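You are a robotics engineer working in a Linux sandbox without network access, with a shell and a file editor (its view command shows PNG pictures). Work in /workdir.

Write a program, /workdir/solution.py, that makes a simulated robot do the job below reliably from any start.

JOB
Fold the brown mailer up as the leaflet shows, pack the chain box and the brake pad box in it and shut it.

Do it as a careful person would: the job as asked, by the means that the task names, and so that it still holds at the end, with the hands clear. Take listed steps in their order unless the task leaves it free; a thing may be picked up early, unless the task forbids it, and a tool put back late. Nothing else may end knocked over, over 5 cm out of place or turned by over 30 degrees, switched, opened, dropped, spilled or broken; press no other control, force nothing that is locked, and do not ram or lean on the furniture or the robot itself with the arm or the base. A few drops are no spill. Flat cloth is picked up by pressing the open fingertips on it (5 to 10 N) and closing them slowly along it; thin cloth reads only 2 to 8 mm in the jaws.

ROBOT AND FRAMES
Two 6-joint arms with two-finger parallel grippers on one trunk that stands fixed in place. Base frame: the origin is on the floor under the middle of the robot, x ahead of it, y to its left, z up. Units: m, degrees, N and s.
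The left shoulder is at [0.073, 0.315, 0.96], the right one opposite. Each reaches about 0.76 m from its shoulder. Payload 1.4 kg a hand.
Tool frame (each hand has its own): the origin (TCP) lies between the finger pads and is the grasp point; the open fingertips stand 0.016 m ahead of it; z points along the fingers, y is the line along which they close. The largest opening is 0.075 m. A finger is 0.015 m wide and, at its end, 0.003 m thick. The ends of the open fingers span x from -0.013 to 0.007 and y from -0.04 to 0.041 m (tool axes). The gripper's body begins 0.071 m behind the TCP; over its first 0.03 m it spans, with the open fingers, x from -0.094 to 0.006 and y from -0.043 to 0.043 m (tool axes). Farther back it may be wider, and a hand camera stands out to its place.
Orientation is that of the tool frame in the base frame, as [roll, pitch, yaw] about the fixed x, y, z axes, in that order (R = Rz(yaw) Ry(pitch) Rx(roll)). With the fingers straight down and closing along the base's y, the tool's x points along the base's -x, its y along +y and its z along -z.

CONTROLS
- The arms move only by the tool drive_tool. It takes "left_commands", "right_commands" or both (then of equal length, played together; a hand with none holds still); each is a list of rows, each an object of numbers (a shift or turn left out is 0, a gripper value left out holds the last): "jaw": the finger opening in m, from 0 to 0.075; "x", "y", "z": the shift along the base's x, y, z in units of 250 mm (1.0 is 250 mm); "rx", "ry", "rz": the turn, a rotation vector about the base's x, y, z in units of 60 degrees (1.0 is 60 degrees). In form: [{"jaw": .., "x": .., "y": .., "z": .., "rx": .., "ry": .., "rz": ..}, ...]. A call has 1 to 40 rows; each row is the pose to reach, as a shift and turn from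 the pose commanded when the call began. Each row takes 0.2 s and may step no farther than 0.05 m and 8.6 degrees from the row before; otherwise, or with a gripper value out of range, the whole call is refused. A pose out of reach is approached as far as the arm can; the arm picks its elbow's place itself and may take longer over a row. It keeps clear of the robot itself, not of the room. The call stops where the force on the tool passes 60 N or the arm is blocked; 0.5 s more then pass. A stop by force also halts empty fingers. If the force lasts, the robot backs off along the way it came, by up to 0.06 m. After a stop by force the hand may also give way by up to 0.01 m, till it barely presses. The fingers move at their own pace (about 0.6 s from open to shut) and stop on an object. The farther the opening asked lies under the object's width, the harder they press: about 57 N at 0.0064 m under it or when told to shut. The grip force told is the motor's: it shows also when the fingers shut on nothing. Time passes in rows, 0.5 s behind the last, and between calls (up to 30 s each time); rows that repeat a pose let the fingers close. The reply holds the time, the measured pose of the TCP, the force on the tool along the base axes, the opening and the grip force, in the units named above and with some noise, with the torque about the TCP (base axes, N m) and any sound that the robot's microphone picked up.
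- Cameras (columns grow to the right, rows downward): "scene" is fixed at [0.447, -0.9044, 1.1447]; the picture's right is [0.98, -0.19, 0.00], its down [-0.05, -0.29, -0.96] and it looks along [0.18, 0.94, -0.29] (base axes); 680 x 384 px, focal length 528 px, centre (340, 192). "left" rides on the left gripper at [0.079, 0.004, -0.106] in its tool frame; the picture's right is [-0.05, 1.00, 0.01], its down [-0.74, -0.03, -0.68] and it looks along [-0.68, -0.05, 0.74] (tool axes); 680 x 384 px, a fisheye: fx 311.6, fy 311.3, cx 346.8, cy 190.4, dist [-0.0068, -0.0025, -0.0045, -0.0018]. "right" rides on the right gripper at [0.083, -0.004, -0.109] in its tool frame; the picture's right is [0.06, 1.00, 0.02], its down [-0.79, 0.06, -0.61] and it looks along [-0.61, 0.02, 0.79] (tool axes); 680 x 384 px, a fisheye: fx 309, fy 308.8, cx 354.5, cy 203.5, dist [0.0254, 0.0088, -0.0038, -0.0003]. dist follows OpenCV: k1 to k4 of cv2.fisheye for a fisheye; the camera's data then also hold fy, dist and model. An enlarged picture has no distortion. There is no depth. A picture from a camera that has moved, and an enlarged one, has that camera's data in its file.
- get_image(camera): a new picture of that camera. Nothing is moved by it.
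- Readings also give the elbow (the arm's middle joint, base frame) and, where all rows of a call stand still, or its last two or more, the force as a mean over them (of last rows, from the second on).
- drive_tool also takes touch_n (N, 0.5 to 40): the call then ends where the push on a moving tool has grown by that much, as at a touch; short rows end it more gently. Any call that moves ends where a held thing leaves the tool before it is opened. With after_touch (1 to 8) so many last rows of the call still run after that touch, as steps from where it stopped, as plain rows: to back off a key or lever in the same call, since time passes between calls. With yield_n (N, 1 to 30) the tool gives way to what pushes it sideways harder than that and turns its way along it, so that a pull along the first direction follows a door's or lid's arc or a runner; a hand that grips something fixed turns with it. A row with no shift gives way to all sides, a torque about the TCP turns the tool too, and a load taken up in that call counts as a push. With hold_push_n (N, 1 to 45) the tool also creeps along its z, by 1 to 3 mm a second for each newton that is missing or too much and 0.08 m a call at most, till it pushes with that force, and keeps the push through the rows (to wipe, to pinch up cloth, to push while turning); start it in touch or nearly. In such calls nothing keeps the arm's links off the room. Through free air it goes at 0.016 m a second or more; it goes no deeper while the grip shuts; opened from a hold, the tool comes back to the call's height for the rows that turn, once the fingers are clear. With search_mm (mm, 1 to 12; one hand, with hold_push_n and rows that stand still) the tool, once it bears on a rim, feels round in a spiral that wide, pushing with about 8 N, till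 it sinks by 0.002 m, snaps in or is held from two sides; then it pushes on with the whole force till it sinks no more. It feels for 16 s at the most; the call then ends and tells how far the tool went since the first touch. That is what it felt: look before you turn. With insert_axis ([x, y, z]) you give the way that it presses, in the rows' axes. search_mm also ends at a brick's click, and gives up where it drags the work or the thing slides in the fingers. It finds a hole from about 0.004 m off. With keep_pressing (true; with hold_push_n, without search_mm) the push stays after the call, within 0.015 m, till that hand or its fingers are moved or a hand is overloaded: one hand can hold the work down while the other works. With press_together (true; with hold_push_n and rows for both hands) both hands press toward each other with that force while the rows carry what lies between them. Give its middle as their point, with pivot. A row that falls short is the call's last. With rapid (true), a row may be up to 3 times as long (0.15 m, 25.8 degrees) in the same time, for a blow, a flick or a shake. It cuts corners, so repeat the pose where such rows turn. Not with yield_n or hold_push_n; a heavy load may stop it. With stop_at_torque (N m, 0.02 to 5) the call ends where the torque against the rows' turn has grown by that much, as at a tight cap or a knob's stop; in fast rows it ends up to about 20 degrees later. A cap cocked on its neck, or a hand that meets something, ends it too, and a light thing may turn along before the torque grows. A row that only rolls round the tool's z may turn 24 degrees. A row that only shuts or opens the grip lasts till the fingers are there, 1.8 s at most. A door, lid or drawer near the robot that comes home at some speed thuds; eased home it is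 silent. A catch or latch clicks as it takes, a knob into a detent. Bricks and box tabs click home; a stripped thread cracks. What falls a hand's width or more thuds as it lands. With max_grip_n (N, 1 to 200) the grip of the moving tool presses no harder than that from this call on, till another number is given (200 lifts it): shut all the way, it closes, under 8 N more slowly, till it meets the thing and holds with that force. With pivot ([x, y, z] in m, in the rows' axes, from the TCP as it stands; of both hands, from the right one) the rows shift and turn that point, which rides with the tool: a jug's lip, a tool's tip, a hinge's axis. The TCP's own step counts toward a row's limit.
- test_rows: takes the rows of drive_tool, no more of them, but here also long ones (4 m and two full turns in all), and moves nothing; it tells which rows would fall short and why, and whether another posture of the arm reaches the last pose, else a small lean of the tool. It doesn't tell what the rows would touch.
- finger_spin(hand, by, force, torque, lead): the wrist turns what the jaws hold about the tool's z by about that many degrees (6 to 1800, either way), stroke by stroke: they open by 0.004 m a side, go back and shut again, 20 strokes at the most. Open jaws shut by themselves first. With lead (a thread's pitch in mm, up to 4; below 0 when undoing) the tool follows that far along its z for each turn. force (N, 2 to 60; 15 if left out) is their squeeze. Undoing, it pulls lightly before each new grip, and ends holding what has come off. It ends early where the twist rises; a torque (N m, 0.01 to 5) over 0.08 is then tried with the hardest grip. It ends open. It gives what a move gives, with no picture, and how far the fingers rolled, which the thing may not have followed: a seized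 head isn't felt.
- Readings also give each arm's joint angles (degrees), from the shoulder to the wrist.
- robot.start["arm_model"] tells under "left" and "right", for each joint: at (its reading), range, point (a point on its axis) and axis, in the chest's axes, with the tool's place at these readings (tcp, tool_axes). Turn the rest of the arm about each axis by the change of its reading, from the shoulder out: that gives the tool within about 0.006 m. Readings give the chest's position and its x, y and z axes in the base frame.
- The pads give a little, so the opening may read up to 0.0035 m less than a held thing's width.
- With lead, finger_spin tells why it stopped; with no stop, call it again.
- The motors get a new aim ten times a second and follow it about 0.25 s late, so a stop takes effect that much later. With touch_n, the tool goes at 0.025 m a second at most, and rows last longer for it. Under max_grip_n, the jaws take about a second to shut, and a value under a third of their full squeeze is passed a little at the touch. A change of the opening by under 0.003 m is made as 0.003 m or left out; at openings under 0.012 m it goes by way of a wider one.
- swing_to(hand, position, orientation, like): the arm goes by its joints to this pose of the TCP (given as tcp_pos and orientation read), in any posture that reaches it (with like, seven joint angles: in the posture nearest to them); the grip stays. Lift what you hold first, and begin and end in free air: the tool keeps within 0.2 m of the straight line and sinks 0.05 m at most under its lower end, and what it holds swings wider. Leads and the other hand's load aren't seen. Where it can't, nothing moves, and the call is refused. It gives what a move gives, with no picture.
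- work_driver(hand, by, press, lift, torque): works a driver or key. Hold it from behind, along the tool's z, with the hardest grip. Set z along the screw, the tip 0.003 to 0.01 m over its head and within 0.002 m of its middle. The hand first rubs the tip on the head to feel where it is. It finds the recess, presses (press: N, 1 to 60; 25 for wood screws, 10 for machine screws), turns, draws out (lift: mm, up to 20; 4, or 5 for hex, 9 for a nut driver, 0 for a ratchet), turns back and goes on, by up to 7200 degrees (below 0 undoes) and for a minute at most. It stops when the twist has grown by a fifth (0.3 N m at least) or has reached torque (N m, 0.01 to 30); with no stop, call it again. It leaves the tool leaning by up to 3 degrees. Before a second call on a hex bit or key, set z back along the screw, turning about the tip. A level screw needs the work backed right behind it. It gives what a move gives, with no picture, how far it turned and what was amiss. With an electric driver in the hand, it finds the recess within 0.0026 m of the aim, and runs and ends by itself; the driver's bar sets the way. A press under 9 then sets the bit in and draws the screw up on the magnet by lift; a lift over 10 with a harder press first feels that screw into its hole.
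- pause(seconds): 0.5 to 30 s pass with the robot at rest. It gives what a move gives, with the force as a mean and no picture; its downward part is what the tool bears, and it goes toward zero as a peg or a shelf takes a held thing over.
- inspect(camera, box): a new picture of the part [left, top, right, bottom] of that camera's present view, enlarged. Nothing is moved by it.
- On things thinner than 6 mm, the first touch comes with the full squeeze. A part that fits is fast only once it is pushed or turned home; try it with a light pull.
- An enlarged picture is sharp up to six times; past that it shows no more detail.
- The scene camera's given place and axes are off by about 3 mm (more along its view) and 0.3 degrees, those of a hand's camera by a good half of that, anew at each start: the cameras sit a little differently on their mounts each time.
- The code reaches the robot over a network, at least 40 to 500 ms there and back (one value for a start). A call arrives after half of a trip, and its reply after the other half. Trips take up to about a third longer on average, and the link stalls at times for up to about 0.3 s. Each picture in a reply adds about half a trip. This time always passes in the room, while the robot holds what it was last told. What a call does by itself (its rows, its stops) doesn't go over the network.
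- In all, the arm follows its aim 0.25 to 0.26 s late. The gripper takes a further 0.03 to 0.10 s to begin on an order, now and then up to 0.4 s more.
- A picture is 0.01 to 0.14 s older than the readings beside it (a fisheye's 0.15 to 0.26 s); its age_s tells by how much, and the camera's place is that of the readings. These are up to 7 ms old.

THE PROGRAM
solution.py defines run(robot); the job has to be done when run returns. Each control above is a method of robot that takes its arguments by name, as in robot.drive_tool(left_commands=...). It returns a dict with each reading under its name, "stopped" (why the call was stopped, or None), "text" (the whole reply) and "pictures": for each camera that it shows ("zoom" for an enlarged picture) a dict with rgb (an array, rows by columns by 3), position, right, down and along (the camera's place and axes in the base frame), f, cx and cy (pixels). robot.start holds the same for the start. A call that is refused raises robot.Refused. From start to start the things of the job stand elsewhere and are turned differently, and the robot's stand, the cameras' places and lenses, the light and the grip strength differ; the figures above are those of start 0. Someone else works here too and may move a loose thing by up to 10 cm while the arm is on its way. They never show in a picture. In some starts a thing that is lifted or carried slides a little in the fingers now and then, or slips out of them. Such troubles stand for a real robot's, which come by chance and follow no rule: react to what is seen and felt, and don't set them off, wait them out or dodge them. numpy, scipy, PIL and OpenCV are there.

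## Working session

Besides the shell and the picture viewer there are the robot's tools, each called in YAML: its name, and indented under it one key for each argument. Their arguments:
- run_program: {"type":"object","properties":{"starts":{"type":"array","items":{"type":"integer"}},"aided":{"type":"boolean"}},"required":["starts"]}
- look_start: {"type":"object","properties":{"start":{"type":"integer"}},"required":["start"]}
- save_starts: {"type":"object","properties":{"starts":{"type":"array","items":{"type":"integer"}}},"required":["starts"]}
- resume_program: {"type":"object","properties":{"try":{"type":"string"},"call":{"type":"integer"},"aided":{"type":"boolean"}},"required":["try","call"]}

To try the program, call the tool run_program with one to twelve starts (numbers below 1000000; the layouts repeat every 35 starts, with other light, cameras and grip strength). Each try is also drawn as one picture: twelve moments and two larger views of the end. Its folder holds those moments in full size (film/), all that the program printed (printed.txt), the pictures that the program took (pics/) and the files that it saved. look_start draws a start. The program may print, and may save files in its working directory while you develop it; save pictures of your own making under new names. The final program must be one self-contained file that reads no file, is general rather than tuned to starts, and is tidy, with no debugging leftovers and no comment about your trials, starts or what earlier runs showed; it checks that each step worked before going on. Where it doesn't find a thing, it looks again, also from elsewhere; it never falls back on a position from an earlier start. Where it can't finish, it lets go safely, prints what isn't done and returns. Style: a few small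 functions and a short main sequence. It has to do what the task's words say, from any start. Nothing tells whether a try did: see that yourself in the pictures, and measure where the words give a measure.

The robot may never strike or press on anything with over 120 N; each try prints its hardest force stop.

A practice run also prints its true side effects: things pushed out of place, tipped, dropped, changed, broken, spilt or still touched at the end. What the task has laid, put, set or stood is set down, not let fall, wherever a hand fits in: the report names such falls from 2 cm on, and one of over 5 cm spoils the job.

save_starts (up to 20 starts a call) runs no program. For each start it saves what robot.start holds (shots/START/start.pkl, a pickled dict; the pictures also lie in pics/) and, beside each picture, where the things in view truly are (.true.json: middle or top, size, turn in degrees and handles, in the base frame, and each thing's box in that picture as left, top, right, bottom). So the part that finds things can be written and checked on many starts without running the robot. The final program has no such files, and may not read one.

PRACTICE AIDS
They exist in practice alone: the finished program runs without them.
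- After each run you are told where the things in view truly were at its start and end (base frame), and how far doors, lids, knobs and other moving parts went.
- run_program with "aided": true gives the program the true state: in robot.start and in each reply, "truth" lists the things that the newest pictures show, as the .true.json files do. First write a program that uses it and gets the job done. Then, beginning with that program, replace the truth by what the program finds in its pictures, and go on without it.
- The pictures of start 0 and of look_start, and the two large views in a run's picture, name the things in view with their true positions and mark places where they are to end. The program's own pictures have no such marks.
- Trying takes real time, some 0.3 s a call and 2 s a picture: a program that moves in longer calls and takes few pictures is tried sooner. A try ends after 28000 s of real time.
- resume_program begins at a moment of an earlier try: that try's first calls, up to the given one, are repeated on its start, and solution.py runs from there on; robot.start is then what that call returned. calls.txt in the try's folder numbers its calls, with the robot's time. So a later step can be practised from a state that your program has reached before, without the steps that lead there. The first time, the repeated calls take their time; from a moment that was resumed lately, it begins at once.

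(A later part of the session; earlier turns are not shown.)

```bash
cd /workdir && cat src/d_motion.py src/e_vision.py
```

```text
class Rig:
    """Moves the hands, in true poses of the world frame, and takes pictures."""

    def __init__(self, robot):
        self.robot = robot
        self.arms = {side: Arm(robot.start, side) for side in (LEFT, RIGHT)}
        self.unsure, self.at_work, self.clicks = set(self.arms), set(), 0

    def call(self, control, **arguments):
        reply = getattr(self.robot, control)(**arguments)
        for arm in self.arms.values():
            arm.read(reply)
        self.clicks += sum(line.count('click') for line in re.findall(r'heard.*', reply['text']))
        return reply

    def wait(self, seconds):
        self.call('pause', seconds=seconds)

    def play(self, tracks, **options):
        """Run rows of joint angles, for one arm or both."""
        count = max(map(len, tracks.values()))
        for first in range(0, count, 40):
            rows = range(first, min(count, first + 40))
            commands = {self.arms[side].name + '_commands': self.arms[side].rows([track[min(row, len(track) - 1)] for row in rows])
                        for side, track in tracks.items()}
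            reply = self.call('drive_tool', **commands, **options)
            stopped, short = reply['stopped'], re.findall(r'short by ([\d.]+) m and ([\d.]+)', reply['text'])
            if short:
                self.unsure |= set(tracks)
            if stopped:
                for arm in self.arms.values():
                    arm.order = arm.reading
            if stopped and 'left the tool' in stopped:
                done = first + int(re.search(r'\d+|$', stopped)[0] or len(rows)) - 1
                rest = {side: track[min(done, len(track) - 1):] for side, track in tracks.items()}
                return self.play({**{side: [arm.aim] for side, arm in self.arms.items()}, **rest}, **{**options, 'rapid': True})
            if stopped or any(1000 * float(metres) + float(degrees) > 12 for metres, degrees in short):
                for side in tracks:
                    self.arms[side].aim, self.arms[side].order = self.arms[side].joints, self.arms[side].reading
                raise Trouble('a move fell short (%s)' % (stopped or 'out of reach'))

    def joints_for(self, side, target, seed=None):
        joints, margin = self.arms[side].solve(target, seed)
        if margin < 0:
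            raise Trouble('a place is out of reach for the %s hand' % self.arms[side].name)
        return joints

    def trace(self, paths, pace=10, **options):
        """Take hands along straight lines through poses, by so many mm a row; two hands keep in step."""
        tracks = {side: [self.arms[side].aim] for side in paths}
        last = [self.arms[side].goal for side in paths]
        for poses in zip(*paths.values()):
            steps = [np.r_[(b - a)[:3, 3], untwist(b @ inv(a))[3:]] for a, b in zip(last, poses)]
            count = 1 + int(max(max(norm(step[:3]) / pace, norm(step[3:]) / 7) for step in steps))
            for side, start, step in zip(paths, last, steps):
                for part in np.arange(1, count + 1) / count:
                    target = pose(rot(step[3:], part) @ start[:3, :3], start[:3, 3] + part * step[:3])
                    tracks[side].append(self.joints_for(side, target, tracks[side][-1]))
            last = poses
        self.play({side: track[1:] for side, track in tracks.items()}, **options)

    def labour(self, side, path, most=10):
        """Trace against a load: at each pose the push is set anew by how far the soft wrist trails."""
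        arm = self.arms[side]
        for target in path:
            self.trace({side: [target]}, 6)
            push = arm.push + 0.2 * (target[:3, 3] - arm.tip)
            arm.push = push / max(1, norm(push) / most)

    def ease(self, side, path, pace=10):
        """Trace while the push dies away."""
        self.arms[side].push = 0 * Z
        self.trace({side: path}, pace)

    def glide(self, targets):
        """Take hands through free air to poses, joint by joint."""
        tracks = {}
        for side, target in targets.items():
            arm, end = self.arms[side], self.joints_for(side, target)
            poses = [arm.chain(joints)[0] for joints in np.linspace(arm.aim, end, 9)]
            steps = [untwist(inv(a) @ b) for a, b in zip(poses, poses[1:])]
            count = 1 + int(8 * max(max(norm(step[:3]) / 40, norm(step[3:]) / 8) for step in steps))
            tracks[side] = np.linspace(arm.aim, end, count + 1)[1:]
        self.play(tracks)
        for side in self.unsure & set(targets):
            self.restate(self.arms[side])

    def rise(self, *sides, height=90):
        """Stop pushing and take the hands straight up."""
        if any(self.arms[side].push.any() for side in sides):
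            self.press(dict.fromkeys(sides, 0 * Z))
        goals = {side: self.arms[side].goal for side in sides}
        self.trace({side: [shift(z=max(0, height - goal[2, 3])) @ goal] for side, goal in goals.items()}, 20)

    def reach(self, targets, jaw, height=120):
        """Go up, over and gently down to poses."""
        self.rise(*targets, height=height)
        for side in targets:
            self.arms[side].jaw = jaw
        self.glide({side: shift(z=height - target[2, 3]) @ target for side, target in targets.items()})
        self.trace({side: [shift(z=6) @ target, shift(z=3) @ target, target] for side, target in targets.items()}, 20)

    def restate(self, arm):
        """Rows are relative: give the pose once outright, so that the robot's order is known."""
        tcp = arm.order @ inv(TIPS)
        angles = Rotation.from_matrix(tcp[:3, :3]).as_euler('xyz', degrees=True)
        self.call('swing_to', hand=arm.name, position=list(tcp[:3, 3] / 1000), orientation=list(angles))
        self.unsure.discard(arm.side)

    def park(self, *sides):
        self.glide({side: hand_at((290, -430 * side, 200), 180 + 30 * side) for side in sides})

    def grip(self, side, jaw, force=200):
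        self.arms[side].jaw = jaw
        self.play({side: [self.arms[side].aim] * 2}, max_grip_n=force)

    def press(self, pushes):
        """Push with these forces from where the hands stand, and through the moves that follow."""
        for side, push in pushes.items():
            self.arms[side].push = push
        count = 1 + int(max(norm(arm.push - arm.load) for arm in self.arms.values()) / PUSH_STEP)
        self.play({side: [self.arms[side].aim] * count for side in pushes})

    def look(self, side):
        arm = self.arms[side]
        self.wait(0.5)
        return View(self.robot.get_image(camera=arm.name)['pictures'][arm.name], arm)


# ---------------------------------------------------------------- pictures

def sample(image, pixels):
    flat = pixels.reshape(-1, pixels.shape[-2], 2).astype(np.float32)
    return cv2.remap(image, flat, None, cv2.INTER_LINEAR).reshape(pixels.shape[:-1] + image.shape[2:])


def blurred(image, sigma):
    return cv2.GaussianBlur(image.astype(np.float32), (0, 0), sigma)


class View:
    """A picture of a hand's camera, with the places that show the mat and that may show card."""

    def __init__(self, picture, arm):
        self.picture, self.arm, self.joints, self.reading = picture, arm, arm.joints, arm.reading
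        self.camera = self.placed(arm.errors)
        self.rgb = blurred(picture['rgb'], 0.6)
        red, green, blue = cv2.split(blurred(picture['rgb'], 1.5) + 10)
        self.blueness = np.log(blue / green)
        plain = (green > 60) & (self.blueness < 0.05)
        self.mat_tint = arm.mat_tint or np.percentile(np.log(red / green)[plain], 4)
        self.redness = np.log(red / green) - self.mat_tint
        self.mat = blurred(plain & (self.redness < 0.16), 1)
        self.card = blurred((red > 80) & (self.redness > 0.23), 1)

    def placed(self, errors):
        return self.arm.correction(self.joints, errors) @ self.reading @ pose(rot(errors[10:13])) @ self.arm.mount

    def pixels(self, points, camera=None):
        camera, picture = self.camera if camera is None else camera, self.picture
        rays = (points - camera[:3, 3]) @ camera[:3, :3]
        across = np.hypot(rays[..., 0], rays[..., 1]) + 1e-9
        angle = np.arctan2(across, rays[..., 2])
        radius = np.where(angle < 1.15, angle * np.polyval([*picture['dist'][::-1], 1], angle ** 2), 9)
        focal, centre = (picture['f'], picture['fy']), (picture['cx'] - 0.5, picture['cy'] - 0.5)
        return rays[..., :2] * (radius / across)[..., None] * focal + centre

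    def against(self, mat):
        """At half size, the pixels that tell whether card hides the mat, and those where it does."""
        border = [(*(start + part * run), 0) for start, run, _ in zip(*sides_of(mat + 0.04 * (mat.mean(0) - mat)))
                  for part in np.arange(0, 1, 0.02)]
        card, bare = (cv2.resize(mask, None, fx=0.5, fy=0.5, interpolation=cv2.INTER_AREA) for mask in (self.card, self.mat))
        card *= silhouette(self, [border])
        return bare + card, card

    def across(self, points, normals, camera=None):
        """The pixels of points on level edges and the edges' outward normals in the picture."""
        pixels = self.pixels(points, camera)
        along = self.pixels(points + np.cross(Z, normals), camera) - pixels
        return pixels, along[:, ::-1] * (-1, 1) / (norm(along, axis=1)[:, None] + 1e-9)


def level_grid(cell, height):
    return np.stack(np.meshgrid(np.arange(0, 1000, cell), np.arange(-700, 700, cell), height, indexing='ij'), -1)[:, :, 0]


def patches(mask, grid):
    """The outlines of a mask's patches, as places on the grid."""
    contours = cv2.findContours(np.uint8(mask), cv2.RETR_EXTERNAL, cv2.CHAIN_APPROX_NONE)[0]
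    return [np.float32(grid[contour[:, 0, 1], contour[:, 0, 0], :2]) for contour in contours if len(contour) > 50]


CELL = 4
GRID = level_grid(CELL, 0)
BLANK_EDGE, BLANK_NORMALS = (np.vstack(part) for part in zip(*EDGES.values()))


def search_blank(view):
    """Roughly where the flat blank lies, by its outline against the mat."""
    pixels = view.pixels(GRID)
    mat, card = sample(view.mat, pixels), sample(view.card, pixels)
    best = (-np.inf, None)
    for yaw in range(0, 360, 5):
        shape = np.zeros((161, 161), np.float32)
        for *_, outline in PANELS.values():
            cv2.fillConvexPoly(shape, np.int32(80.5 + (outline @ rot(Z, yaw)[:2, :2].T)[:, ::-1] / CELL), 1)
        ring = cv2.dilate(shape, np.ones((17, 17))) - shape
        score = cv2.matchTemplate(card - 2 * mat, shape, cv2.TM_CCORR) + 3 * cv2.matchTemplate(mat, ring, cv2.TM_CCORR)
        _, top, _, (column, row) = cv2.minMaxLoc(score)
        best = max(best, (top, (*GRID[row + 80, column + 80, :2], wrap(yaw))))
    return np.array(best[1], float)


def peak(profiles):
    """The height and the fractional index of each row's highest value."""
    index = np.clip(profiles.argmax(1), 1, profiles.shape[1] - 2)
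    before, top, after = (profiles[np.arange(len(index)), index + k] for k in (-1, 0, 1))
    return top, index + np.clip((before - after) / (2 * (before - 2 * top + after) - 1e-6), -1, 1)


def sight_blank(view, camera, doubt):
    """The camera's pose in the flat blank's frame and its weight, from a guess off by up to doubt degrees."""
    edge, normals = BLANK_EDGE + CARD * Z, BLANK_NORMALS

    def contrast(trial):
        inner, outer = (view.pixels(edge[::3] + gap * normals[::3], trial) for gap in (-7, 7))
        return sample(view.card, inner) @ sample(view.mat, outer)

    turns = np.arange(-doubt, doubt + 0.1)
    camera = max((camera @ pose(rot((a, b, c))) for a in turns for b in turns for c in turns[::2]), key=contrast)
    near_mat, red = cv2.dilate(view.mat, np.ones((5, 5))), view.rgb[..., 0].copy()
    for reach in (16, 12, 8, 5, 3, 2, 2):
        pixels, out = view.across(edge, normals, camera)
        line = pixels[:, None] + np.arange(-reach - 1, reach + 1.1, 0.5)[:, None] * out[:, None]
        likely = sample(view.card, line - 3 * out[:, None]) * sample(near_mat, line + 3 * out[:, None]) > 0.3
        shades = sample(red, line)
        drop, index = peak((shades[:, :-2] - shades[:, 2:]) * likely[:, 1:-1])
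        seen = (drop > 10) & (pixels > 3).all(1) & (pixels < np.subtract(red.shape[::-1], 4)).all(1)
        found = pixels + (index / 2 - reach - 0.4)[:, None] * out
        for _ in range(3):
            miss, slope = jacobian(lambda move: ((view.pixels(edge[seen], camera @ twist(move)) - found[seen])
                                                 * out[seen]).sum(1), np.zeros(6))
            weighted = slope.T / (1 + (5 * miss / reach) ** 2)
            weight = weighted @ slope + 0.02 * np.eye(6)
            camera = camera @ twist(-np.linalg.solve(weight, weighted @ miss))
    if (abs(miss) < 1).sum() < max(100, 0.8 * seen.sum()):
        return None
    return camera, np.linalg.cholesky(inv(0.5 * inv(weight) + np.diag([0.1] * 3 + [0.004] * 3))).T


def align_camera(arm, views):
    """Correct the camera's place on the hand by where it shows the open fingertips."""
    tips, found = np.array([(4.2, -39.2, -1), (4.2, 39.2, -1)]), []
    mean, steps = np.mean([view.rgb[..., 1] for view in views], 0), np.arange(-10, 10, 0.125)
    for guess in views[0].pixels(tips, arm.mount):
        patch = guess + np.stack(np.meshgrid(steps, steps + 3), -1)
        shades = sample(mean, patch)
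        found.append(patch[2 * shades < np.median(shades[:40]) + np.percentile(shades, 2)][:400].mean(0))
    miss, slope = jacobian(lambda move: (views[0].pixels(tips, arm.mount @ shift(*move)) - found).ravel(), np.zeros(3))
    move = -np.linalg.lstsq(slope, miss, rcond=None)[0]
    if norm(move) < 9:
        arm.mount = arm.mount @ shift(*move)


def calibrate(arms, place, sights):
    """Fit both arms' errors and the blank's place to the cameras' poses as seen against the blank."""
    size = len(USUAL_ERRORS)
    usual, spread = np.r_[place, USUAL_ERRORS, USUAL_ERRORS], np.r_[[100] * 3, ERROR_SPREAD, ERROR_SPREAD]
    values = np.r_[place, arms[LEFT].errors, arms[RIGHT].errors]
    for _ in range(2):
        normal, pull = np.diag(spread ** -2.0), (usual - values) / spread ** 2
        for view, camera, weight in sights:
            own = np.r_[:3, 3 + size * (view.arm.side == RIGHT) + np.arange(size)]
            miss, slope = jacobian(lambda v: weight @ untwist(inv(lying(*v[:3]) @ camera) @ view.placed(v[3:])),
                                   values[own])
            normal[np.ix_(own, own)] += slope.T @ slope
            pull[own] -= slope.T @ miss
        values = values + np.linalg.solve(normal, pull)
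    place, arms[LEFT].errors, arms[RIGHT].errors = np.split(values, [3, 3 + size])
    return place


def find_mat(views):
    """The mat's corners."""
    votes = sum(sample(view.mat - view.card, view.pixels(GRID)) for view in views)
    outline = max(patches(blurred(votes > 0.5, 2) > 0.5, GRID), key=cv2.contourArea)
    return cv2.boxPoints(cv2.minAreaRect(outline)).astype(float)


CHAIN, PADS = 'chain box', 'brake pad box'
BOX_SIZE = {CHAIN: (125, 52, 19), PADS: (73, 48, 17)}


def spot_box(view, name, floor=0):
    """Where a box lies (x, y, yaw): a patch of its size that keeps its shape over a wide range of tints."""
    grid = level_grid(2, floor + BOX_SIZE[name][2])
    pixels = view.pixels(grid)
    tint = sample((view.blueness + 0.3 if name == CHAIN else view.redness - 0.3) * (view.rgb.max(2) > 40), pixels)
    tint[norm(grid[..., :2] - view.camera[:2, 3], axis=-1) > 380] = 0
    found = []
    for level in np.arange(0.05, tint.max(), 0.02):
        for outline in patches(tint > level, grid):
            centre, size, yaw = cv2.minAreaRect(outline)
            excess = np.subtract(sorted(size, reverse=True), BOX_SIZE[name][:2])
            if abs(excess).max() < 13 and cv2.contourArea(outline) > 0.8 * np.prod(size):
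                found.append(np.r_[centre, yaw + 90 * (size[1] > size[0])])
    alike = max(([other for other in found if norm((other - one)[:2]) < 8] for one in found), key=len, default=[])
    return alike[len(alike) // 2] if len(alike) >= 3 else None


SLABS = {name: np.array([[(*(start + part * run), z) for start, run, _ in zip(*sides_of(outline))
                          for part in np.arange(0, 1, 25 / norm(run))] for z in (0, CARD / 2, CARD)])
         for name, (*_, outline) in PANELS.items()}


def silhouette(view, outlines):
    """How much of each pixel is covered by these outlines in space."""
    shape = np.zeros(np.multiply(view.mat.shape, 2), np.uint8)
    ends = np.cumsum([len(outline) for outline in outlines])[:-1]
    for pixels in np.split(view.pixels(np.vstack(outlines)), ends):
        cv2.fillPoly(shape, [np.int32(32 * pixels + 8)], 255, shift=4)
    return cv2.resize(shape, None, fx=0.25, fy=0.25, interpolation=cv2.INTER_AREA) / np.float32(255)


def fit_mailer(mailer, views, doubts):
    """Fit the place and the doubtful creases to the mailer's silhouette against the mat.

    Returns the fitted mailer and the share of its silhouette that is still amiss.
    """
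    def trial(values):
        return Mailer(values[:3], mailer.mat, {**mailer.angles, **dict(zip(doubts, values[3:]))})

    def amiss(values, blur):
        guess = trial(values)
        frame, folds = guess.frame, guess.folds()
        outlines = [face for name, slab in SLABS.items() for face in carry(frame @ folds[name], slab)]
        return np.hstack([blurred(known * silhouette(view, outlines) - card, blur)[::blur, ::blur].ravel()
                          for view, (known, card) in zip(views, evidence)])

    evidence = [view.against(mailer.mat) for view in views]
    values = usual = np.r_[mailer.place, [mailer.angles[name] for name in doubts]]
    trust = np.r_[30, 30, 15, list(doubts.values())] ** -2.0
    for blur in (8, 8, 8, 4, 4, 4, 2, 2, 1, 1):
        miss, slope = jacobian(lambda v: amiss(v, blur), values, 1.5)
        values = values - np.linalg.solve(slope.T @ slope + np.diag(trust), slope.T @ miss + trust * (values - usual))
    return trial(values), (abs(amiss(values, 1)) > 0.8).sum() / (1 + sum(card.sum() for _, card in evidence))
```

```bash
cd /workdir && cat src/f_survey.py src/g_around.py src/h_boxes.py
```

```text
def viewpoint(arm, attitude, target, distance):
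    """The hand's pose, turned as given, from which its camera sees the target just above the fingers."""
    return shift(*(target - carry(attitude @ arm.mount, (0, -0.22 * distance, distance)))) @ attitude


def look_at(rig, side, target, distance, lean, camera=None):
    """A view of a point from the given bearing or else from the shoulder's, with at least so much lean."""
    arm = rig.arms[side]
    camera = bearing(arm.points[0] - target) if camera is None else camera
    arm.jaw = 75
    rig.glide({side: arm.handiest(viewpoint(arm, hand_at(target, camera, lean + more, camera), target, distance)
                                  for more in range(0, 40, 3))})
    return rig.look(side)


def survey_poses(arm, mailer, count=9):
    """Poses from which the blank is in view, as different from each other as the arm allows."""
    random, found = np.random.default_rng(0), []
    middle = carry(mailer.frame, (0, 50, 0))
    home = bearing(arm.points[0] - middle)
    for _ in range(400):
        roll, lean, tilt, distance = random.uniform((-100, -10, -45, 260), (100, 55, 45, 400))
        attitude = pose(rot(heading(home), tilt)) @ hand_at((0, 0, 0), home + roll, lean, home)
        target = viewpoint(arm, attitude, middle, distance)
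        parts = carry(target, [(0, 0, 0), (100, 0, -130), (-45, 0, -190)])
        if parts[:, 2].min() > 110 and parts[:, 0].min() > 230 and parts[:, 0].max() < mailer.place[0] + 180:
            joints, margin = arm.solve(target)
            if margin > 6 and joints[2] > 75 and (arm.side * parts[:, 1]).max() < 190:
                found.append((joints * (3, 2, 1, 1.5, 1.5, 0.7), target))
    chosen = found[:1]
    while 0 < len(chosen) < count:
        chosen.append(max(found, key=lambda new: min(norm(new[0] - old[0]) for old in chosen)))
    return [target for joints, target in sorted(chosen, key=lambda entry: entry[0][5])]


def spot_blank(rig, side):
    """Look for the flat blank from one place after another."""
    arm = rig.arms[side]
    for y, turn in ((80, 0), (200, 40), (-20, 0), (120, 80)):
        rig.glide({side: hand_at((400, -y * side, 260), 180 + turn * side, 20, 180 + turn * side)})
        view = rig.look(side)
        place = search_blank(view)
        sight = sight_blank(view, inv(lying(*place)) @ view.camera, 4)
        if sight:
            arm.mat_tint = view.mat_tint
            return place, (view, *sight)
    raise Trouble('the flat mailer is not to be seen')


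def survey(rig):
    """Find the flat blank and, with it as the pattern, each arm's errors."""
    sights = []
    for side, arm in rig.arms.items():
        rig.park(-side)
        guess, sight = spot_blank(rig, side)
        place = calibrate(rig.arms, place if sights else guess, sights + [sight])
        sights.append(sight)
        for number, target in enumerate(survey_poses(arm, Mailer(place))):
            rig.glide({side: target})
            view = rig.look(side)
            sight = sight_blank(view, inv(lying(*place)) @ view.camera, 6 if number < 3 else 2)
            if sight:
                sights.append((view, *sight))
                place = calibrate(rig.arms, place, sights)
        align_camera(arm, [view for view, *_ in sights if view.arm is arm])
    place = calibrate(rig.arms, place, sights)
    return Mailer(place, find_mat([view for view, *_ in sights])), sights


# ---------------------------------------------------------------- moving about the mailer

def finger(mailer, side, point, out, toward_robot, jaw=0):
    """A hand that closes along the mailer's x and leans outward, with its outer fingertip at the point."""
    return mailer.hand(side, point, -90, out) @ pose(rot(Y, -toward_robot), (0, side * jaw / 2, 0))


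def tongs(mailer, side, point, out, toward_robot=0):
    """A hand that leans outward and closes across the mailer's x, turned about that toward the robot."""
    turn = about(np.multiply(point, (side, 1, 1)), X, toward_robot)
    return mailer.frame @ turn @ inv(mailer.frame) @ mailer.hand(side, point, 0, out)


def way_out(mailer, side, hand, height):
    """From a pose up, outward and to a place beside the mailer where a hand can turn freely."""
    x, y, z = carry(inv(mailer.frame), hand[:3, 3])
    z = max(z, height)
    stops = (x, y, z), (side * max(side * x, 160), y, z), (185 * side, -15, 130)
    return [pose(hand[:3, :3], point) for point in carry(mailer.frame, stops)]


def withdraw(rig, mailer, side, height=90):
    if rig.arms[side].load.any():
        rig.press({side: 0 * Z})
    if side in rig.at_work:
        rig.trace({side: way_out(mailer, side, rig.arms[side].goal, height)}, 25)
        rig.at_work.remove(side)


def approach(rig, mailer, side, target, jaw, height=90):
    withdraw(rig, mailer, side)
    *way, beside = way_out(mailer, side, target, height)
    rig.arms[side].jaw = jaw
    rig.glide({side: beside})
    rig.at_work.add(side)
    rig.trace({side: way[::-1] + [shift(z=up) @ target for up in (6, 3, 0)]}, 20)


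def observe(rig, mailer, side, expected={}, middle=(50, 20, 30)):
    """See where the mailer lies and how its loose creases stand; expected holds those that were just worked."""
    views = []
    doubts = {**{name: 4 for name, angle in mailer.angles.items() if angle % 90}, **dict.fromkeys(expected, 15)}
    withdraw(rig, mailer, side)
    for camera in (100, 135, 170):
        views.append(look_at(rig, side, carry(mailer.frame, np.multiply(middle, (side, 1, 1))), 330, 10, -camera * side))
        for shifts in ([0], [60 * heading(angle) for angle in range(0, 360, 45)]):
            fits = [fit_mailer(Mailer(mailer.place + move, mailer.mat, {**mailer.angles, **angles}), views, doubts)
                    for move in shifts for angles in (expected, {})]
            fitted, amiss = min(fits, key=lambda fit: fit[1])
            if amiss < 0.03:
                mailer.place, mailer.angles = fitted.place, fitted.angles
                return
    raise Trouble('the mailer does not look as it should')


def press_on(rig, mailer, side, spot, jaw):
    approach(rig, mailer, side, spot, jaw)
    rig.press({side: -28 * Z})


def hold_down(rig, mailer, side, where=None):
    """Press the card on the mat, and see with the other hand that the mailer is still where it was.

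    Open fingers press at a given place; else the hand fits itself in between the walls.
    """
    for _ in range(4):
        spot = tongs(mailer, side, (*where, CARD), 35) if where else mailer.hand(side, (50, -12, CARD), 0, 20, -40)
        if rig.arms[side].push.any() and norm(rig.arms[side].goal - spot) < 12:
            return
        withdraw(rig, mailer, -side)
        press_on(rig, mailer, side, spot, 70 if where else 0)
        observe(rig, mailer, -side)
    raise Trouble('the mailer does not stay under the hand')


def hold_wall(rig, mailer, side):
    """Pinch a finished side wall and press it on the mat."""
    approach(rig, mailer, side, finger(mailer, side, (89.5, -22, 48), 0, 38), 40)
    rig.grip(side, 0, 25)
    if not 5 < rig.arms[side].opening < 16:
        raise Trouble('a side wall was missed')
    rig.press({side: -15 * Z})


def free_wall(rig, mailer, side):
    rig.press({side: 0 * Z})
    rig.grip(side, 30)
    withdraw(rig, mailer, side)


# ---------------------------------------------------------------- making room, packing

def mat_front(mailer, y):
    corners = mailer.mat[np.argsort(mailer.mat[:, 0])[:2]]
    return np.polyval(np.polyfit(corners[:, 1], corners[:, 0], 1), y)


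def find_box(rig, mailer, name):
    """Look for a box on one side of the mailer, then on the other."""
    for side in rig.arms:
        withdraw(rig, mailer, side)
    for side in (LEFT, RIGHT) if name == CHAIN else (RIGHT, LEFT):
        for x, y in ((410, 310), (410, 430), (360, 210), (470, 210)):
            place = spot_box(look_at(rig, side, np.array([x, -side * y, 0]), 380, -5, -100 * side), name)
            if place is not None:
                return place
        rig.park(side)
    raise Trouble('the %s is not to be seen' % name)


def box_grasp(arm, place):
    home = bearing(arm.points[0][:2] - place[:2]) + 15 * arm.side
    camera = home + wrap(place[2] - home, 180)
    return hand_at((*place[:2], 4), camera, 25, camera)


def holds_box(arm, name):
    if abs(arm.opening - BOX_SIZE[name][1]) > 12:
        raise Trouble('the %s is not in the hand' % name)


def take_box(rig, name, place):
    """Look at a box once more from close by and pick it up; returns the side of the hand that has it."""
    side = LEFT if place[1] > 0 else RIGHT
    arm = rig.arms[side]
    rig.park(-side)
    place = spot_box(look_at(rig, side, np.r_[place[:2], 18], 245, 6, bearing(box_grasp(arm, place)[:3, 0])), name)
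    if place is None:
        raise Trouble('the %s is no longer there' % name)
    rig.trace({side: [shift(z=up) @ box_grasp(arm, place) for up in (40, 30, 4, 0)]}, 20)
    rig.grip(side, 0, 20)
    rig.rise(side, height=22)
    holds_box(arm, name)
    return side


def clear_box(rig, mailer, name):
    """Stand a box well to the side, unless it lies there."""
    place = find_box(rig, mailer, name)
    if abs(place[1]) < 275 + BOX_SIZE[name][0] / 2:
        side = take_box(rig, name, place)
        y = -side * (300 + BOX_SIZE[name][0] / 2)
        spot = hand_at((max(340, mat_front(mailer, y) + 80), y, 4), -90 * side, 25, -90 * side)
        rig.reach({side: spot}, 0, 35)
        rig.grip(side, 75)
        rig.rise(side, height=120)
        place = find_box(rig, mailer, name)
    return abs(place[1]) >= 275 + BOX_SIZE[name][0] / 2


def square_blank(rig, mailer):
    """Slide the blank square before the robot, with a fingertip in each of two opposite nooks of its outline."""
    def at(side, part, gap=4):
        nook = carry(lying(*mailer.place + part * move), side * np.array([139.4 + gap, np.copysign(55.3 + gap, move[2]), 0]))
        way = (rig.arms[side].points[0] - nook)[:2]
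        return hand_at(nook, -100 * side, np.interp(norm(way), (400, 540), (13, 48)), bearing(way))

    rig.park(LEFT)
    view = look_at(rig, RIGHT, carry(mailer.frame, (0, 50, 0)), 350, 5)
    fits = [fit_mailer(Mailer(place, mailer.mat), [view], {}) for place in (mailer.place, search_blank(view))]
    mailer.place = min(fits, key=lambda fit: fit[1])[0].place
    move = np.r_[max(415, mat_front(mailer, 0) + 15) - mailer.place[0], -mailer.place[1], wrap(-90 - mailer.place[2])]
    rig.park(RIGHT)
    if (abs(move) < (9, 12, 3)).all():
        return True
    rig.reach({side: at(side, 0, 10) for side in rig.arms}, 0, 60)
    rig.press(dict.fromkeys(rig.arms, -2 * Z))
    rig.trace({side: [at(side, part) for part in np.linspace(0, 1, 9)] for side in rig.arms}, 6)
    rig.rise(LEFT, RIGHT, height=120)
    mailer.place = mailer.place + move
    return False


def pack_box(rig, mailer, name, floor):
    """Set a box down in the tray, at the given height, and see that it lies there."""
    side = take_box(rig, name, find_box(rig, mailer, name))
    arm = rig.arms[side]
    observe(rig, mailer, -side)
    rig.park(-side)
    rig.rise(side, height=110)
    approach(rig, mailer, side, tongs(mailer, side, (0, 10, floor + 12), 22, 16), 0, 100)
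    rig.grip(side, max(arm.opening, 50) + 12)
    rig.trace({side: [arm.goal @ shift(z=-50)]})
    withdraw(rig, mailer, side)
    place = spot_box(look_at(rig, side, carry(mailer.frame, (0, 0, floor)), 380, -6, -135 * side), name, floor)
    return place is not None and norm((place - mailer.place)[:2]) < 40
```

```bash
cd /workdir && cat src/i_walls.py src/j_sides.py src/k_lid.py src/l_main.py; cat dev/harness.py
```

```text
# ---------------------------------------------------------------- the front and back walls

def behind_wall(mailer, wall, angle, x, radius, under):
    return mailer.spot(wall, (x, (54 + radius) * PANELS[wall][2][1], -under), {FLOOR: 0, wall: angle})


def lift_wing(rig, mailer, side):
    """Push a finger's pad against a wing's edge and bend it up, so that a finger fits under it."""
    def edge(angle, gap=0):
        return finger(mailer, side, mailer.spot(WING[RIGHT], (135.4 + gap, 175, -0.5), {WING[RIGHT]: angle}), 8, 30, 40)

    inward = -side * mailer.frame[:3, 0]
    hold_down(rig, mailer, -side, (50, 160))
    approach(rig, mailer, side, edge(0, 5), 40)
    rig.press({side: -4 * Z})
    rig.arms[side].push = 11 * inward - 3 * Z
    rig.trace({side: [edge(0)]}, 1)
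    rig.arms[side].push = 11 * inward
    rig.trace({side: [edge(15)]}, 4)
    rig.arms[side].push = 5 * inward
    rig.trace({side: [edge(30), edge(45), edge(30)]}, 4)
    rig.ease(side, [edge(25, 15)], 4)
    observe(rig, mailer, side, {WING[side]: 22}, (70, 80, 0))
    return mailer.angles[WING[side]] > 10


def bend_back(rig, mailer, side):
    """Slide one finger in under a wing and bend the back wall part way up by the lid."""
    hold_down(rig, mailer, -side, (10, 10))
    approach(rig, mailer, side, finger(mailer, side, (146, 172, 4), 64, 25, 72), 72, 40)
    rig.trace({side: [finger(mailer, side, (92, 166, 5), 64, 25, 72)]})
    arc = [finger(mailer, side, behind_wall(mailer, BACK, angle, x, 108, under), lean, slant, 72)
           for angle, x, under, lean, slant in ((4, 80, 0, 66, 25), (8, 66, 5, 68, 25), (16, 60, 7, 72, 20),
                                                (30, 60, 9, 76, 15), (45, 60, 10, 76, 15), (60, 60, 10, 76, 15),
                                                (22, 60, 9, 72, 20), (22, 175, 9, 72, 20))]
    rig.labour(side, arc[:6], 8)
    rig.ease(side, arc[4:2:-1] + arc[6:])
    observe(rig, mailer, side, {BACK: 23, WING[side]: 15}, (50, 60, 30))
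    return mailer.angles[BACK] > 15


def tip_up(rig, mailer, side):
    """Press the bent-up lid down on the mat: the blank rocks over, and the front wall stands clear of the mat."""
    arc = [finger(mailer, side, behind_wall(mailer, BACK, angle, 122, 112, -3), 0, 34, 72) for angle in (45, 35, 20, 10, 0)]
    withdraw(rig, mailer, -side)
    approach(rig, mailer, side, arc[0], 72)
    rig.trace({side: arc}, 6)
    rig.wait(2)
    rig.trace({side: arc[::-1]})
    observe(rig, mailer, side, {FLOOR: mailer.angles[BACK]})
    if mailer.angles[FLOOR] < 10:
        raise Trouble('the blank did not rock over')


def raise_front(rig, mailer, side):
    """Crease the front wall far past upright and hold it there, as the card springs back."""
    if mailer.angles[FRONT] < 20:
        tip_up(rig, mailer, side)
    arc = [mailer.hand(side, behind_wall(mailer, FRONT, angle, 45, np.interp(angle, (10, 70), (42, 47)), np.interp(angle, (10, 30, 90), (5, 12, 3))),
                       0, 42, np.interp(angle, (50, 130), (-65, -25)))
           for angle in (10, 25, 40, 55, 70, 85, 100, 115, 130, 143, 148, 148)]
    approach(rig, mailer, side, shift(*20 * Z - 18 * mailer.frame[:3, 1]) @ arc[0], 0, 130)
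    rig.trace({side: arc[:1]})
    press_on(rig, mailer, -side, tongs(mailer, -side, (-10, 38, CARD + 0.5), 35), 26)
    mailer.angles[FLOOR] = 0
    rig.labour(side, arc, 10)
    rig.wait(20)
    rig.ease(side, arc[:3:-1])
    observe(rig, mailer, side, {FRONT: 85}, (50, 0, 30))
    return mailer.angles[FRONT] > 76


def raise_back(rig, mailer, side):
    """Crease the back wall likewise; half way, the holding hand makes room for the lid."""
    def at(angle, x=None):
        radius, under = np.interp(angle, (115, 143), (105, 70)), np.interp(angle, (45, 90, 140), (14, 10, 5))
        point = behind_wall(mailer, BACK, angle, x or np.interp(angle, (85, 130), (60, 30)), radius, under)
        lean, slant = np.interp(angle, (18, 40, 85, 130), (66, 72, 72, 55)), np.interp(angle, (20, 70), (25, 12))
        return finger(mailer, side, point, lean, slant)

    arc = [at(angle) for angle in (18, 28, 40, 55, 70, 85, 100, 115, 130, 143, 149, 149)]
    hold_down(rig, mailer, -side)
    approach(rig, mailer, side, at(18, 165), 0)
    rig.labour(side, arc[:6], 8)
    rig.ease(side, arc[4:0:-1])
    mailer.angles[BACK] = 45
    press_on(rig, mailer, -side, tongs(mailer, -side, (200, 0, CARD + 0.5), 35), 75)
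    rig.labour(side, arc[2:], 10)
    rig.wait(20)
    rig.ease(side, arc[:2:-1] + [at(55, 175)])
    observe(rig, mailer, side, {BACK: 85})
    return mailer.angles[BACK] > 76


# ---------------------------------------------------------------- the ears and the side walls

def fold_ear(rig, mailer, side, ear):
    def at(angle, out=0):
        flat_point = 129, way * np.interp(angle, (10, 60, 145), (66, 73, 64)), np.interp(angle, (0, 70), (-6, -4))
        point = mailer.spot(ear[RIGHT], flat_point, {ear[RIGHT]: angle, wall: np.interp(angle, (0, 30), (84, 88))})
        if wall == BACK:
            return mailer.hand(side, point + out * X, -90, 53, np.interp(angle, (-15, 35, 145), (-10, -45, -60)))
        return mailer.hand(side, point + out * X, 0, 44, np.interp(angle, (0, 100), (-45, 0)))

    wall, way = (BACK, 1) if ear is BACK_EAR else (FRONT, -1)
    hold_down(rig, mailer, -side)
    approach(rig, mailer, side, at(-15, 30), 0)
    rig.labour(side, [at(angle) for angle in (-15, 10, 35, 60, 85, 110, 130, 146)], 5)
    rig.wait(12)
    rig.ease(side, [at(125), at(105), at(85), at(50), at(35, 45)])
    observe(rig, mailer, side, {ear[side]: 82}, (50, 30 - 40 * way, 30))
    return mailer.angles[ear[side]] > 55


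def square_walls(rig, mailer, side):
    """Push the front wall upright again, and the back wall by its lid, pinching the wing flat with that."""
    def wing(x, angle):
        return tongs(mailer, side, behind_wall(mailer, BACK, angle, x, 125, -1.5), 68)

    hold_down(rig, mailer, -side)
    if mailer.angles[FRONT] != 90:
        push = [mailer.hand(side, (75, y, 45), 0, 44, -45) for y in (-85, -57, -85)]
        approach(rig, mailer, side, push[0], 0)
        rig.trace({side: push[1:2]}, 4)
        rig.trace({side: push[2:]}, 4)
    approach(rig, mailer, side, wing(62, 86), 75)
    rig.grip(side, 0)
    rig.trace({side: [wing(62, 90)]}, 3)
    rig.grip(side, 60)
    rig.trace({side: [wing(165, 88)]}, 20)


def lift_strip(rig, mailer, side):
    """Push a finger's pad against a side strip's end and bend the inner wall up."""
    def at(x, z, lean):
        return finger(mailer, side, (x, 0, z), lean, 14, 40)

    hold_down(rig, mailer, -side)
    approach(rig, mailer, side, at(228, -0.5, 10), 40)
    rig.trace({side: [at(223.4, -0.5, 10)]}, 1.5)
    rig.press({side: mailer.frame[:3, :3] @ (-6 * side, 0, -2)})
    rig.trace({side: [at(222, 15, 10), at(217, 30, 12)]}, 2)
    rig.arms[side].push = mailer.frame[:3, :3] @ (-4 * side, 0, 0)
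    rig.trace({side: [at(208, 40, 25), at(187, 48, 38), at(176, 54, 38)]}, 3)
    rig.ease(side, [at(245, 25, 38)])
    observe(rig, mailer, side, {INNER[side]: 35}, (130, 0, 0))
    return mailer.angles[INNER[side]] > 18


def roll_in(rig, mailer, side):
    """Raise the outer wall from under the strip's end; one finger then holds it while the other rolls the rest in."""
    def under(outer, bent, x, lean, jaw):
        point = mailer.spot(INNER[RIGHT], (x, -10, -4), {OUTER[RIGHT]: outer, RIM[RIGHT]: 12, INNER[RIGHT]: bent})
        return jaw, finger(mailer, side, point, lean, 25, -jaw)

    def astride(z, lean, jaw):
        return jaw, finger(mailer, side, (96, -10, z), lean, 25, jaw)

    approach(rig, mailer, side, finger(mailer, side, (240, -10, 8), 50, 22), 0)
    rig.trace({side: [finger(mailer, side, (198, -10, 8), 50, 22)]})
    for jaw, target in (under(10, 30, 185, 52, 0), under(30, 33, 180, 55, 0), under(55, 38, 178, 58, 14),
                        under(75, 40, 178, 60, 24), astride(52, 60, 35), astride(52, 45, 35), astride(52, 30, 35),
                        astride(52, 15, 35), astride(51, 0, 35), astride(44, 0, 29), astride(36, 0, 23), astride(28, 0, 16)):
        rig.arms[side].jaw = jaw
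        rig.labour(side, [target], 8)
    rig.arms[side].push = 0 * Z
    rig.grip(side, 0, 20)


def seat_tabs(rig, mailer, side):
    """Wipe down the inner wall, pressing it outward, for its tabs to click into the floor's slots."""
    def at(x, z):
        return finger(mailer, side, (x, -12, z), -8, 25, -30)

    rig.arms[side].jaw = 30
    rig.trace({side: [at(84, 26)]}, 3, max_grip_n=200)
    rig.trace({side: [at(80, 50)]}, 5)
    rig.press({side: 10 * side * mailer.frame[:3, 0]})
    rig.trace({side: [at(84, 38), at(84, 15)]}, 3)
    rig.press({side: 0 * Z})
    rig.trace({side: [at(78, 15)]})


def lock_side(rig, mailer, side):
    hold_down(rig, mailer, -side)
    rig.clicks = 0
    roll_in(rig, mailer, side)
    for _ in range(3):
        if rig.clicks < 2:
            seat_tabs(rig, mailer, side)
    withdraw(rig, mailer, side)
    if rig.clicks >= 2:
        mailer.angles.update(dict.fromkeys((FRONT, BACK, *(part[side] for part in (FRONT_EAR, BACK_EAR, OUTER, RIM, INNER))), 90))
        observe(rig, mailer, side)
    return rig.clicks >= 2


# ---------------------------------------------------------------- shutting the lid

def fold_wing(rig, mailer, side):
    """Swing a wing round with one fingertip; the other finger comes to back the lid."""
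    def at(angle):
        tip = mailer.spot(WING[RIGHT], (122, 178, -2), {BACK: 89, LID: 0, WING[RIGHT]: angle})
        rig.arms[side].jaw = jaw = 58 - tip[1] if angle > 90 else 43
        return tongs(mailer, side, tip + jaw / 2 * Y, 62)

    observe(rig, mailer, side)
    hold_wall(rig, mailer, -side)
    approach(rig, mailer, side, at(-15), 43)
    for angle in (15, 40, 65, 90, 110, 125, 140, 152, 162):
        rig.labour(side, [at(angle)], 6)
    rig.wait(12)
    for jaw in (35, 55, 75):
        rig.arms[side].jaw = jaw
        rig.ease(side, [tongs(mailer, side, (50, 60 - jaw / 2, 125), 62)], 4)
    withdraw(rig, mailer, side)
    free_wall(rig, mailer, -side)
    observe(rig, mailer, side, {WING[side]: 93}, (60, 30, 110))
    return mailer.angles[WING[side]] > 80


def fold_flap(rig, mailer, side):
    """Pinch the tuck flap and turn it about its crease."""
    def at(lid, flap, y=231):
        return tongs(mailer, side, mailer.spot(FLAP, (20, y, 1.5), {BACK: 89, LID: lid, FLAP: flap}), 45, lid + flap)

    approach(rig, mailer, side, at(0, 0), 50)
    rig.grip(side, 0, 25)
    rig.press({side: -8 * Z})
    rig.trace({side: [at(0, 30), at(-6, 60), at(-15, 91)]}, 3)
    rig.wait(20)
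    rig.trace({side: [at(-8, 75), at(-2, 52)]}, 3)
    rig.press({side: 0 * Z})
    rig.grip(side, 20)
    rig.trace({side: [at(0, 50, 295)]})
    observe(rig, mailer, side, {LID: -1, FLAP: 51}, (60, 30, 130))
    return mailer.angles[FLAP] > 42


def tuck_flap(rig, mailer, side):
    """With one finger on the flap and one on the lid, bend the flap on and bring it in behind the front wall."""
    arc = [tongs(mailer, side, mailer.spot(FLAP, (25, 264, -3), {LID: lid, FLAP: flap}) + 25 * Y, 45)
           for lid, flap in ((0, 25), (0, 48), (6, 55), (8, 65), (8, 77), (8, 90), (8, 102))]
    approach(rig, mailer, side, arc[0], 50)
    rig.labour(side, arc[1:], 6)
    for lid in (18, 30, 40, 50, 58, 66):
        angles = {LID: lid, FLAP: 108}
        front, back = mailer.spot(FLAP, (25, 260, -1), angles), mailer.spot(LID, (25, 186, -1), angles)
        rig.arms[side].jaw = norm(back - front)
        rig.labour(side, [tongs(mailer, side, (front + back) / 2, 45, bearing((back - front)[1:]))], 4)
    mailer.angles.update({LID: 64, FLAP: 108})


def shut_lid(rig, mailer, side):
    """One hand tucks the flap in; the other takes the lid over and presses it home."""
    tuck_flap(rig, mailer, side)
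    arc = [tongs(mailer, -side, mailer.spot(LID, (55, 200, -3), {LID: angle}), 50) for angle in (45, 60, 68, 75, 82, 90)]
    approach(rig, mailer, -side, arc[0], 0, 110)
    rig.labour(-side, arc[1:4], 6)
    rig.arms[side].jaw += 10
    rig.ease(side, [rig.arms[side].goal @ shift(0, -5 * side, -40)], 4)
    withdraw(rig, mailer, side, 130)
    rig.labour(-side, arc[4:])
    rig.press({-side: -8 * Z})
    rig.wait(10)
    withdraw(rig, mailer, -side)
    rig.wait(5)
    observe(rig, mailer, side, {LID: 91, FLAP: 88})
    return mailer.angles[LID] > 85


# ---------------------------------------------------------------- the job

STEPS = [
    ('moving the chain box aside', clear_box, CHAIN),
    ('moving the brake pad box aside', clear_box, PADS),
    ('laying the blank square', square_blank),
    ('lifting a wing', lift_wing, RIGHT),
    ('bending the back wall', bend_back, RIGHT),
    ('raising the front wall', raise_front, RIGHT),
    ('raising the back wall', raise_back, RIGHT),
    *(('folding the ' + ear[side], fold_ear, side, ear) for side in (RIGHT, LEFT) for ear in (BACK_EAR, FRONT_EAR)),
    *((doing + INNER[side], step, side) for side in (LEFT, RIGHT)
      for doing, step in (('squaring', square_walls), ('lifting the ', lift_strip), ('locking the ', lock_side))),
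    ('packing the chain box', pack_box, CHAIN, CARD),
    ('packing the brake pad box', pack_box, PADS, CARD + BOX_SIZE[CHAIN][2]),
    *(('folding the ' + WING[side], fold_wing, side) for side in (LEFT, RIGHT)),
    ('folding the tuck flap', fold_flap, RIGHT),
    ('shutting the lid', shut_lid, RIGHT),
]
import sys,pickle,time,glob,os,copy
sys.path.insert(0,'/workdir/dev');import build;build.load(globals())
np.set_printoptions(precision=1,suppress=True,linewidth=220)
SHORT=lambda n:''.join(w[0] for w in n.replace('brown mailer ','').split())
class H: old={}
def autotrace(name,r):
    if not getattr(H,'m',None) or not hasattr(H,'G'): return
    fr=sys._getframe(2);st=[]
    while fr:
        n=fr.f_code.co_name
        if n not in('call','play','g','<lambda>','<module>','_run_code','_run_module_as_main','run'): st.append(n)
        fr=fr.f_back
    old=H.old;ch=[]
    new={SHORT(n):t['now'] for n,t in H.truth.items() if 'now' in t}
    if 'brown mailer' in H.truth:
        p=true_place();new['tilt']=H.truth['brown mailer'].get('tilt',0)
        if abs(p-old.get('M',0)).max()>1.6: old['M']=p;ch.append(f'M{p.round().astype(int)}')
    for k,v in new.items():
        if abs(v-old.get(k,0))>1.5: old[k]=v;ch.append(f'{k}={v:.0f}')
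    F=inv(H.m.frame);hs=[]
    if 'left_joint angles' in r:
        for a in H.rig.arms.values():
            a.read(r);P=(F@a.hand)[:3,3]
            if norm(np.r_[P,a.opening]-old.get(a.name,0))>1:
                old[a.name]=np.r_[P,a.opening];hs.append(f"{a.name[0].upper()}{P.round().astype(int)} e{(F@(a.hand-a.goal))[:3,3].round().astype(int)} p{(F[:3,:3]@a.load).round().astype(int)} w{a.opening:.0f}")
    with open('trace.txt','a') as f: f.write(re.sub(r' +',' ',f"#{H.n} {'/'.join(st[::-1][-3:])} {' '.join(hs)} | {' '.join(ch)}\n").replace('[ ','[').replace(' p[0 0 0]',''))
def autock(r):
    if not getattr(H,'m',None) or not hasattr(H,'G') or 'left_joint angles' not in r: return
    for a in H.rig.arms.values(): a.read(r)
    key=np.r_[H.t,H.rig.arms[LEFT].joints,H.rig.arms[RIGHT].joints]
    d={k:v for k,v in H.rig.__dict__.items() if k!='robot'}
    with open('ck.pkl','ab') as f: pickle.dump((key,d,H.m,{k:getattr(H,k,None) for k in('n','G','scene','z0','extra','old','step')}),f)
def stream(f):
    with open(f,'rb') as g:
        while g.peek(1): yield pickle.load(g)
class Proxy:
    def __init__(s,robot): s._r=robot; s.start=robot.start; s.Refused=robot.Refused; H.n=0; H.last=robot.start; H.truth={}; H.shots=0;s.note(robot.start)
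    def note(s,r):
        if 'time_s' in r: H.t=r['time_s']
        H.truth={t['name']:t for t in r.get('truth',[])}
    def __getattr__(s,name):
        f=getattr(s._r,name)
        def g(**kw):
            r=f(**kw); H.n+=1; H.last=r; s.note(r); autotrace(name,r); autock(r)
            if name in('drive_tool','pause','swing_to'):
                extra=[l for l in r['text'].split('\n') if not l.startswith(('left_','right_','chest','time_s','left joints','right joints')) and l.strip()]
                if extra: open('trace.txt','a').write(f'#{H.n} x >> '+' | '.join(extra)[:160]+'\n');note(f'  >>#{H.n} '+' | '.join(extra)[:200])
            return r
        return g
_look=Rig.look
def look(self,side):
    v=_look(self,side);v.n=H.n
    m=getattr(H,'m',None)
    pickle.dump(dict(pic=v.picture,arm=v.arm,truth=H.truth,old=dict(H.old),G=getattr(H,'G',None),m=m,ask=getattr(H,'ask',None),step=getattr(H,'step',-1),by=sys._getframe(1).f_code.co_name),open(f'v{H.n:04d}.pkl','wb'))
    return v
Rig.look=look
def tpose(t): return lying(*1000*np.array(t['centre'][:2]),t['yaw'])
def flat(T): return np.r_[T[:2,3],bearing(T[:,0])]
def true_place(name='brown mailer'):
    return flat(H.G@tpose(H.truth[name]))
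def sync(m=None,angles=True):
    m=m or H.m
    if 'brown mailer' in H.truth: m.place=true_place()
    for n,t in H.truth.items():
        k=n.replace('brown mailer ','')
        if angles and k in m.angles and 'now' in t: m.angles[k]=t['now']
def state():
    out=''
    if 'brown mailer' in H.truth: out=f"M{flat(inv(H.m.frame)@lying(*true_place()))}"+(f" tilt{H.truth['brown mailer']['tilt']}" if H.truth['brown mailer'].get('tilt') else '')
    return out+' '+' '.join(f"{SHORT(n)}={t['now']:.0f}" for n,t in sorted(H.truth.items()) if abs(t.get('now',0))>.5)
def log(msg,*sides):
    F=inv(H.m.frame);o=[]
    for s in sides:
        a=H.rig.arms[s];o.append(f"{a.name[0]}{(F@a.hand)[:3,3]} e{(F@(a.hand-a.goal))[:3,3]} F{(F[:3,:3]@a.force).round().astype(int)} w{a.opening:.1f}")
    print(f'#{H.n} {msg}',*o,state())
def mark(name): print(f'CK {name} call {H.n} t={H.t}')
def begin(robot):
    p=Proxy(robot)
    if robot.start['time_s']>1:
        rig=Rig.__new__(Rig);rig.robot=p;H.rig=rig
        key=np.r_[H.t,np.array(robot.start['left_joint angles'])[JOINTS],np.array(robot.start['right_joint angles'])[JOINTS]]
        C=[pickle.load(open(f,'rb')) for f in glob.glob('/workdir/ck/*.pkl') if abs(float(os.path.basename(f).split('_')[0])-H.t)<20]
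        for f in sorted(glob.glob('/workdir/runs/*/ck.pkl'))[::-1]:
            if any(norm(c[0]-key)<.2 for c in C): break
            C+=[c for c in stream(f) if abs(c[0][0]-H.t)<5]
        k,d,H.m,h=min(C[::-1],key=lambda c:norm(c[0]-key));print('resume mismatch',norm(k-key).round(2))
        rig.__dict__.update(d)
        for a,b in h.items(): setattr(H,a,b)
        N=[int(l.split()[0]) for f in sorted(glob.glob('/workdir/runs/*/calls.txt')) for l in open(f) if l.split()[1:2]==[f'{H.t:.1f}'] and abs(int(l.split()[0])-H.n)<4]
        if N: H.n=N[-1]
        for a in rig.arms.values():
            if not hasattr(a,'push'): a.push=a.load=np.zeros(3)
        return rig,H.m
    rig=H.rig=Rig(p);H.scene={k:v for k,v in robot.start['pictures']['scene'].items() if k!='rgb'};H.m=None
    m,sights=survey(rig);H.m=m;H.sights=sights;H.G=np.eye(4);H.z0=740
    if 'brown mailer' in H.truth: H.G=m.frame@inv(tpose(H.truth['brown mailer']));H.z0=1000*H.truth['brown mailer']['foot_top_z'][0]
    E=np.array([(m.frame@c@inv(v.arm.mount)-v.placed(v.arm.errors)@inv(v.arm.mount))[:3,3] for v,c,w in sights])
    note('survey',len(sights),m.place,'res',E.std(0).round(2).tolist(),'G',flat(H.G),'cpu',round(time.process_time()))
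    return rig,m
def save(im,msg=''):
    im=np.ascontiguousarray(im[...,::-1]).astype('uint8'); cv2.putText(im,f'{H.shots} {msg}',(5,20),0,.6,(0,255,255),2); cv2.imwrite(f's{H.shots:03d}.png',im); H.shots+=1
def shot(msg='',P=(0,20,50),half=150):
    sc=H.scene;d=(carry(inv(H.G)@H.m.frame,P)+H.z0*Z)/1000-sc['position'];z=d@sc['along'];u=sc['cx']+sc['f']*(d@sc['right'])/z;v=sc['cy']+sc['f']*(d@sc['down'])/z;w=sc['f']*half/1000/z
    save(H.rig.robot.inspect(camera='scene',box=[u-w,v-w,u+w,v+w])['pictures']['zoom']['rgb'],msg)
def peek(side,msg=''): save(H.rig.look(side).picture['rgb'],msg)
import re
def row_to(side,T):
    arm=H.rig.arms[side];q,mg=arm.solve(T,arm.aim);tcp=arm.chain(q)[0]@inv(TIPS);b=arm.order@inv(TIPS)
    return dict(zip(('x','y','z','rx','ry','rz','jaw'),map(float,(*(tcp-b)[:3,3]/250,*untwist(tcp@inv(b))[3:]/60,min(arm.jaw,75)/1000))))
def probe(side,T):
    t=H.rig.robot.test_rows(**{H.rig.arms[side].name+'_commands':[row_to(side,T)]})['text']
    k=re.search(r'short by ([\d.]+) m',t)
    return (1000*float(k.group(1)) if k else 0),t
def zoom(side,P,half=40,msg=''):
    v=_look(H.rig,side);W=carry(H.m.frame,P);u=v.pixels(W);w=310*half/norm(W-v.camera[:3,3])
    save(H.rig.robot.inspect(camera=v.arm.name,box=[u[0]-w*1.7,u[1]-w,u[0]+w*1.7,u[1]+w])['pictures']['zoom']['rgb'],msg)
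def ang(*names): return [next((t['now'] for n,t in H.truth.items() if SHORT(n)==k and 'now' in t),np.nan) for k in names]
def tab(msg,s='r'):
    a=ang(s+'ow',s+'wt',s+'iw');p=H.m.spot(INNER[1],(226.3,0,1.5),dict(zip((OUTER[1],RIM[1],INNER[1]),np.nan_to_num(a))))
    print(H.n,msg,a,ang('fw','bw'),f'tab {p[0]:.2f} {p[2]:.2f}')

def note(*a):
    with open('log.txt','a') as f: print(*a,file=f)
def true_angle(n): return H.truth.get('brown mailer '+n,{}).get('now',H.old.get(SHORT(n),0)) if n!=FLOOR else H.old.get('tilt',0)
_observe=observe
def observe(rig,m,side,expected={},*a,**k):
    H.ask=(H.n,expected);n0=H.n;err=''
    try: _observe(rig,m,side,expected,*a,**k)
    except Trouble as e:
        if not H.cheat: note('  observe failed');raise
        err='FAILED';m.angles.update(expected)
    if 'brown mailer' in H.truth:
        loose=[n for n,v in m.angles.items() if v%90 or n in expected]
        note(f'  #{H.n} see{(m.place-true_place()).round(1)}',*[f'{SHORT(n)}={m.angles[n]:.0f}/{true_angle(n):.0f}' for n in loose],err)
        if H.cheat:
            if not true_angle(FLOOR): m.place=true_place()
            for n in loose: m.angles[n]=true_angle(n)+1e-3
def go(robot,until=99,cheat=False,tries=1,first=None):
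    rig,m=begin(robot);H.cheat=cheat
    for i in range(first if first is not None else getattr(H,'step',None) or 0,min(until,len(STEPS))):
        what,step,*args=STEPS[i];H.step=i;autock(H.last);note(f'S{i} @{H.n} {what}')
        for k in range(max(tries,4*(step is square_blank))):
            try: ok=step(rig,m,*args)
            except Trouble as e: ok=False;note('  trouble',e);break
            if ok is None or ok: ok=True;break
            note(f'  not done @{H.n}',m.place,state())
        if not ok: print(f'FAILED S{i} {what} @{H.n}');shot();return
    H.step=i+1;autock(H.last);print(f'reached S{i+1} @{H.n}')
```

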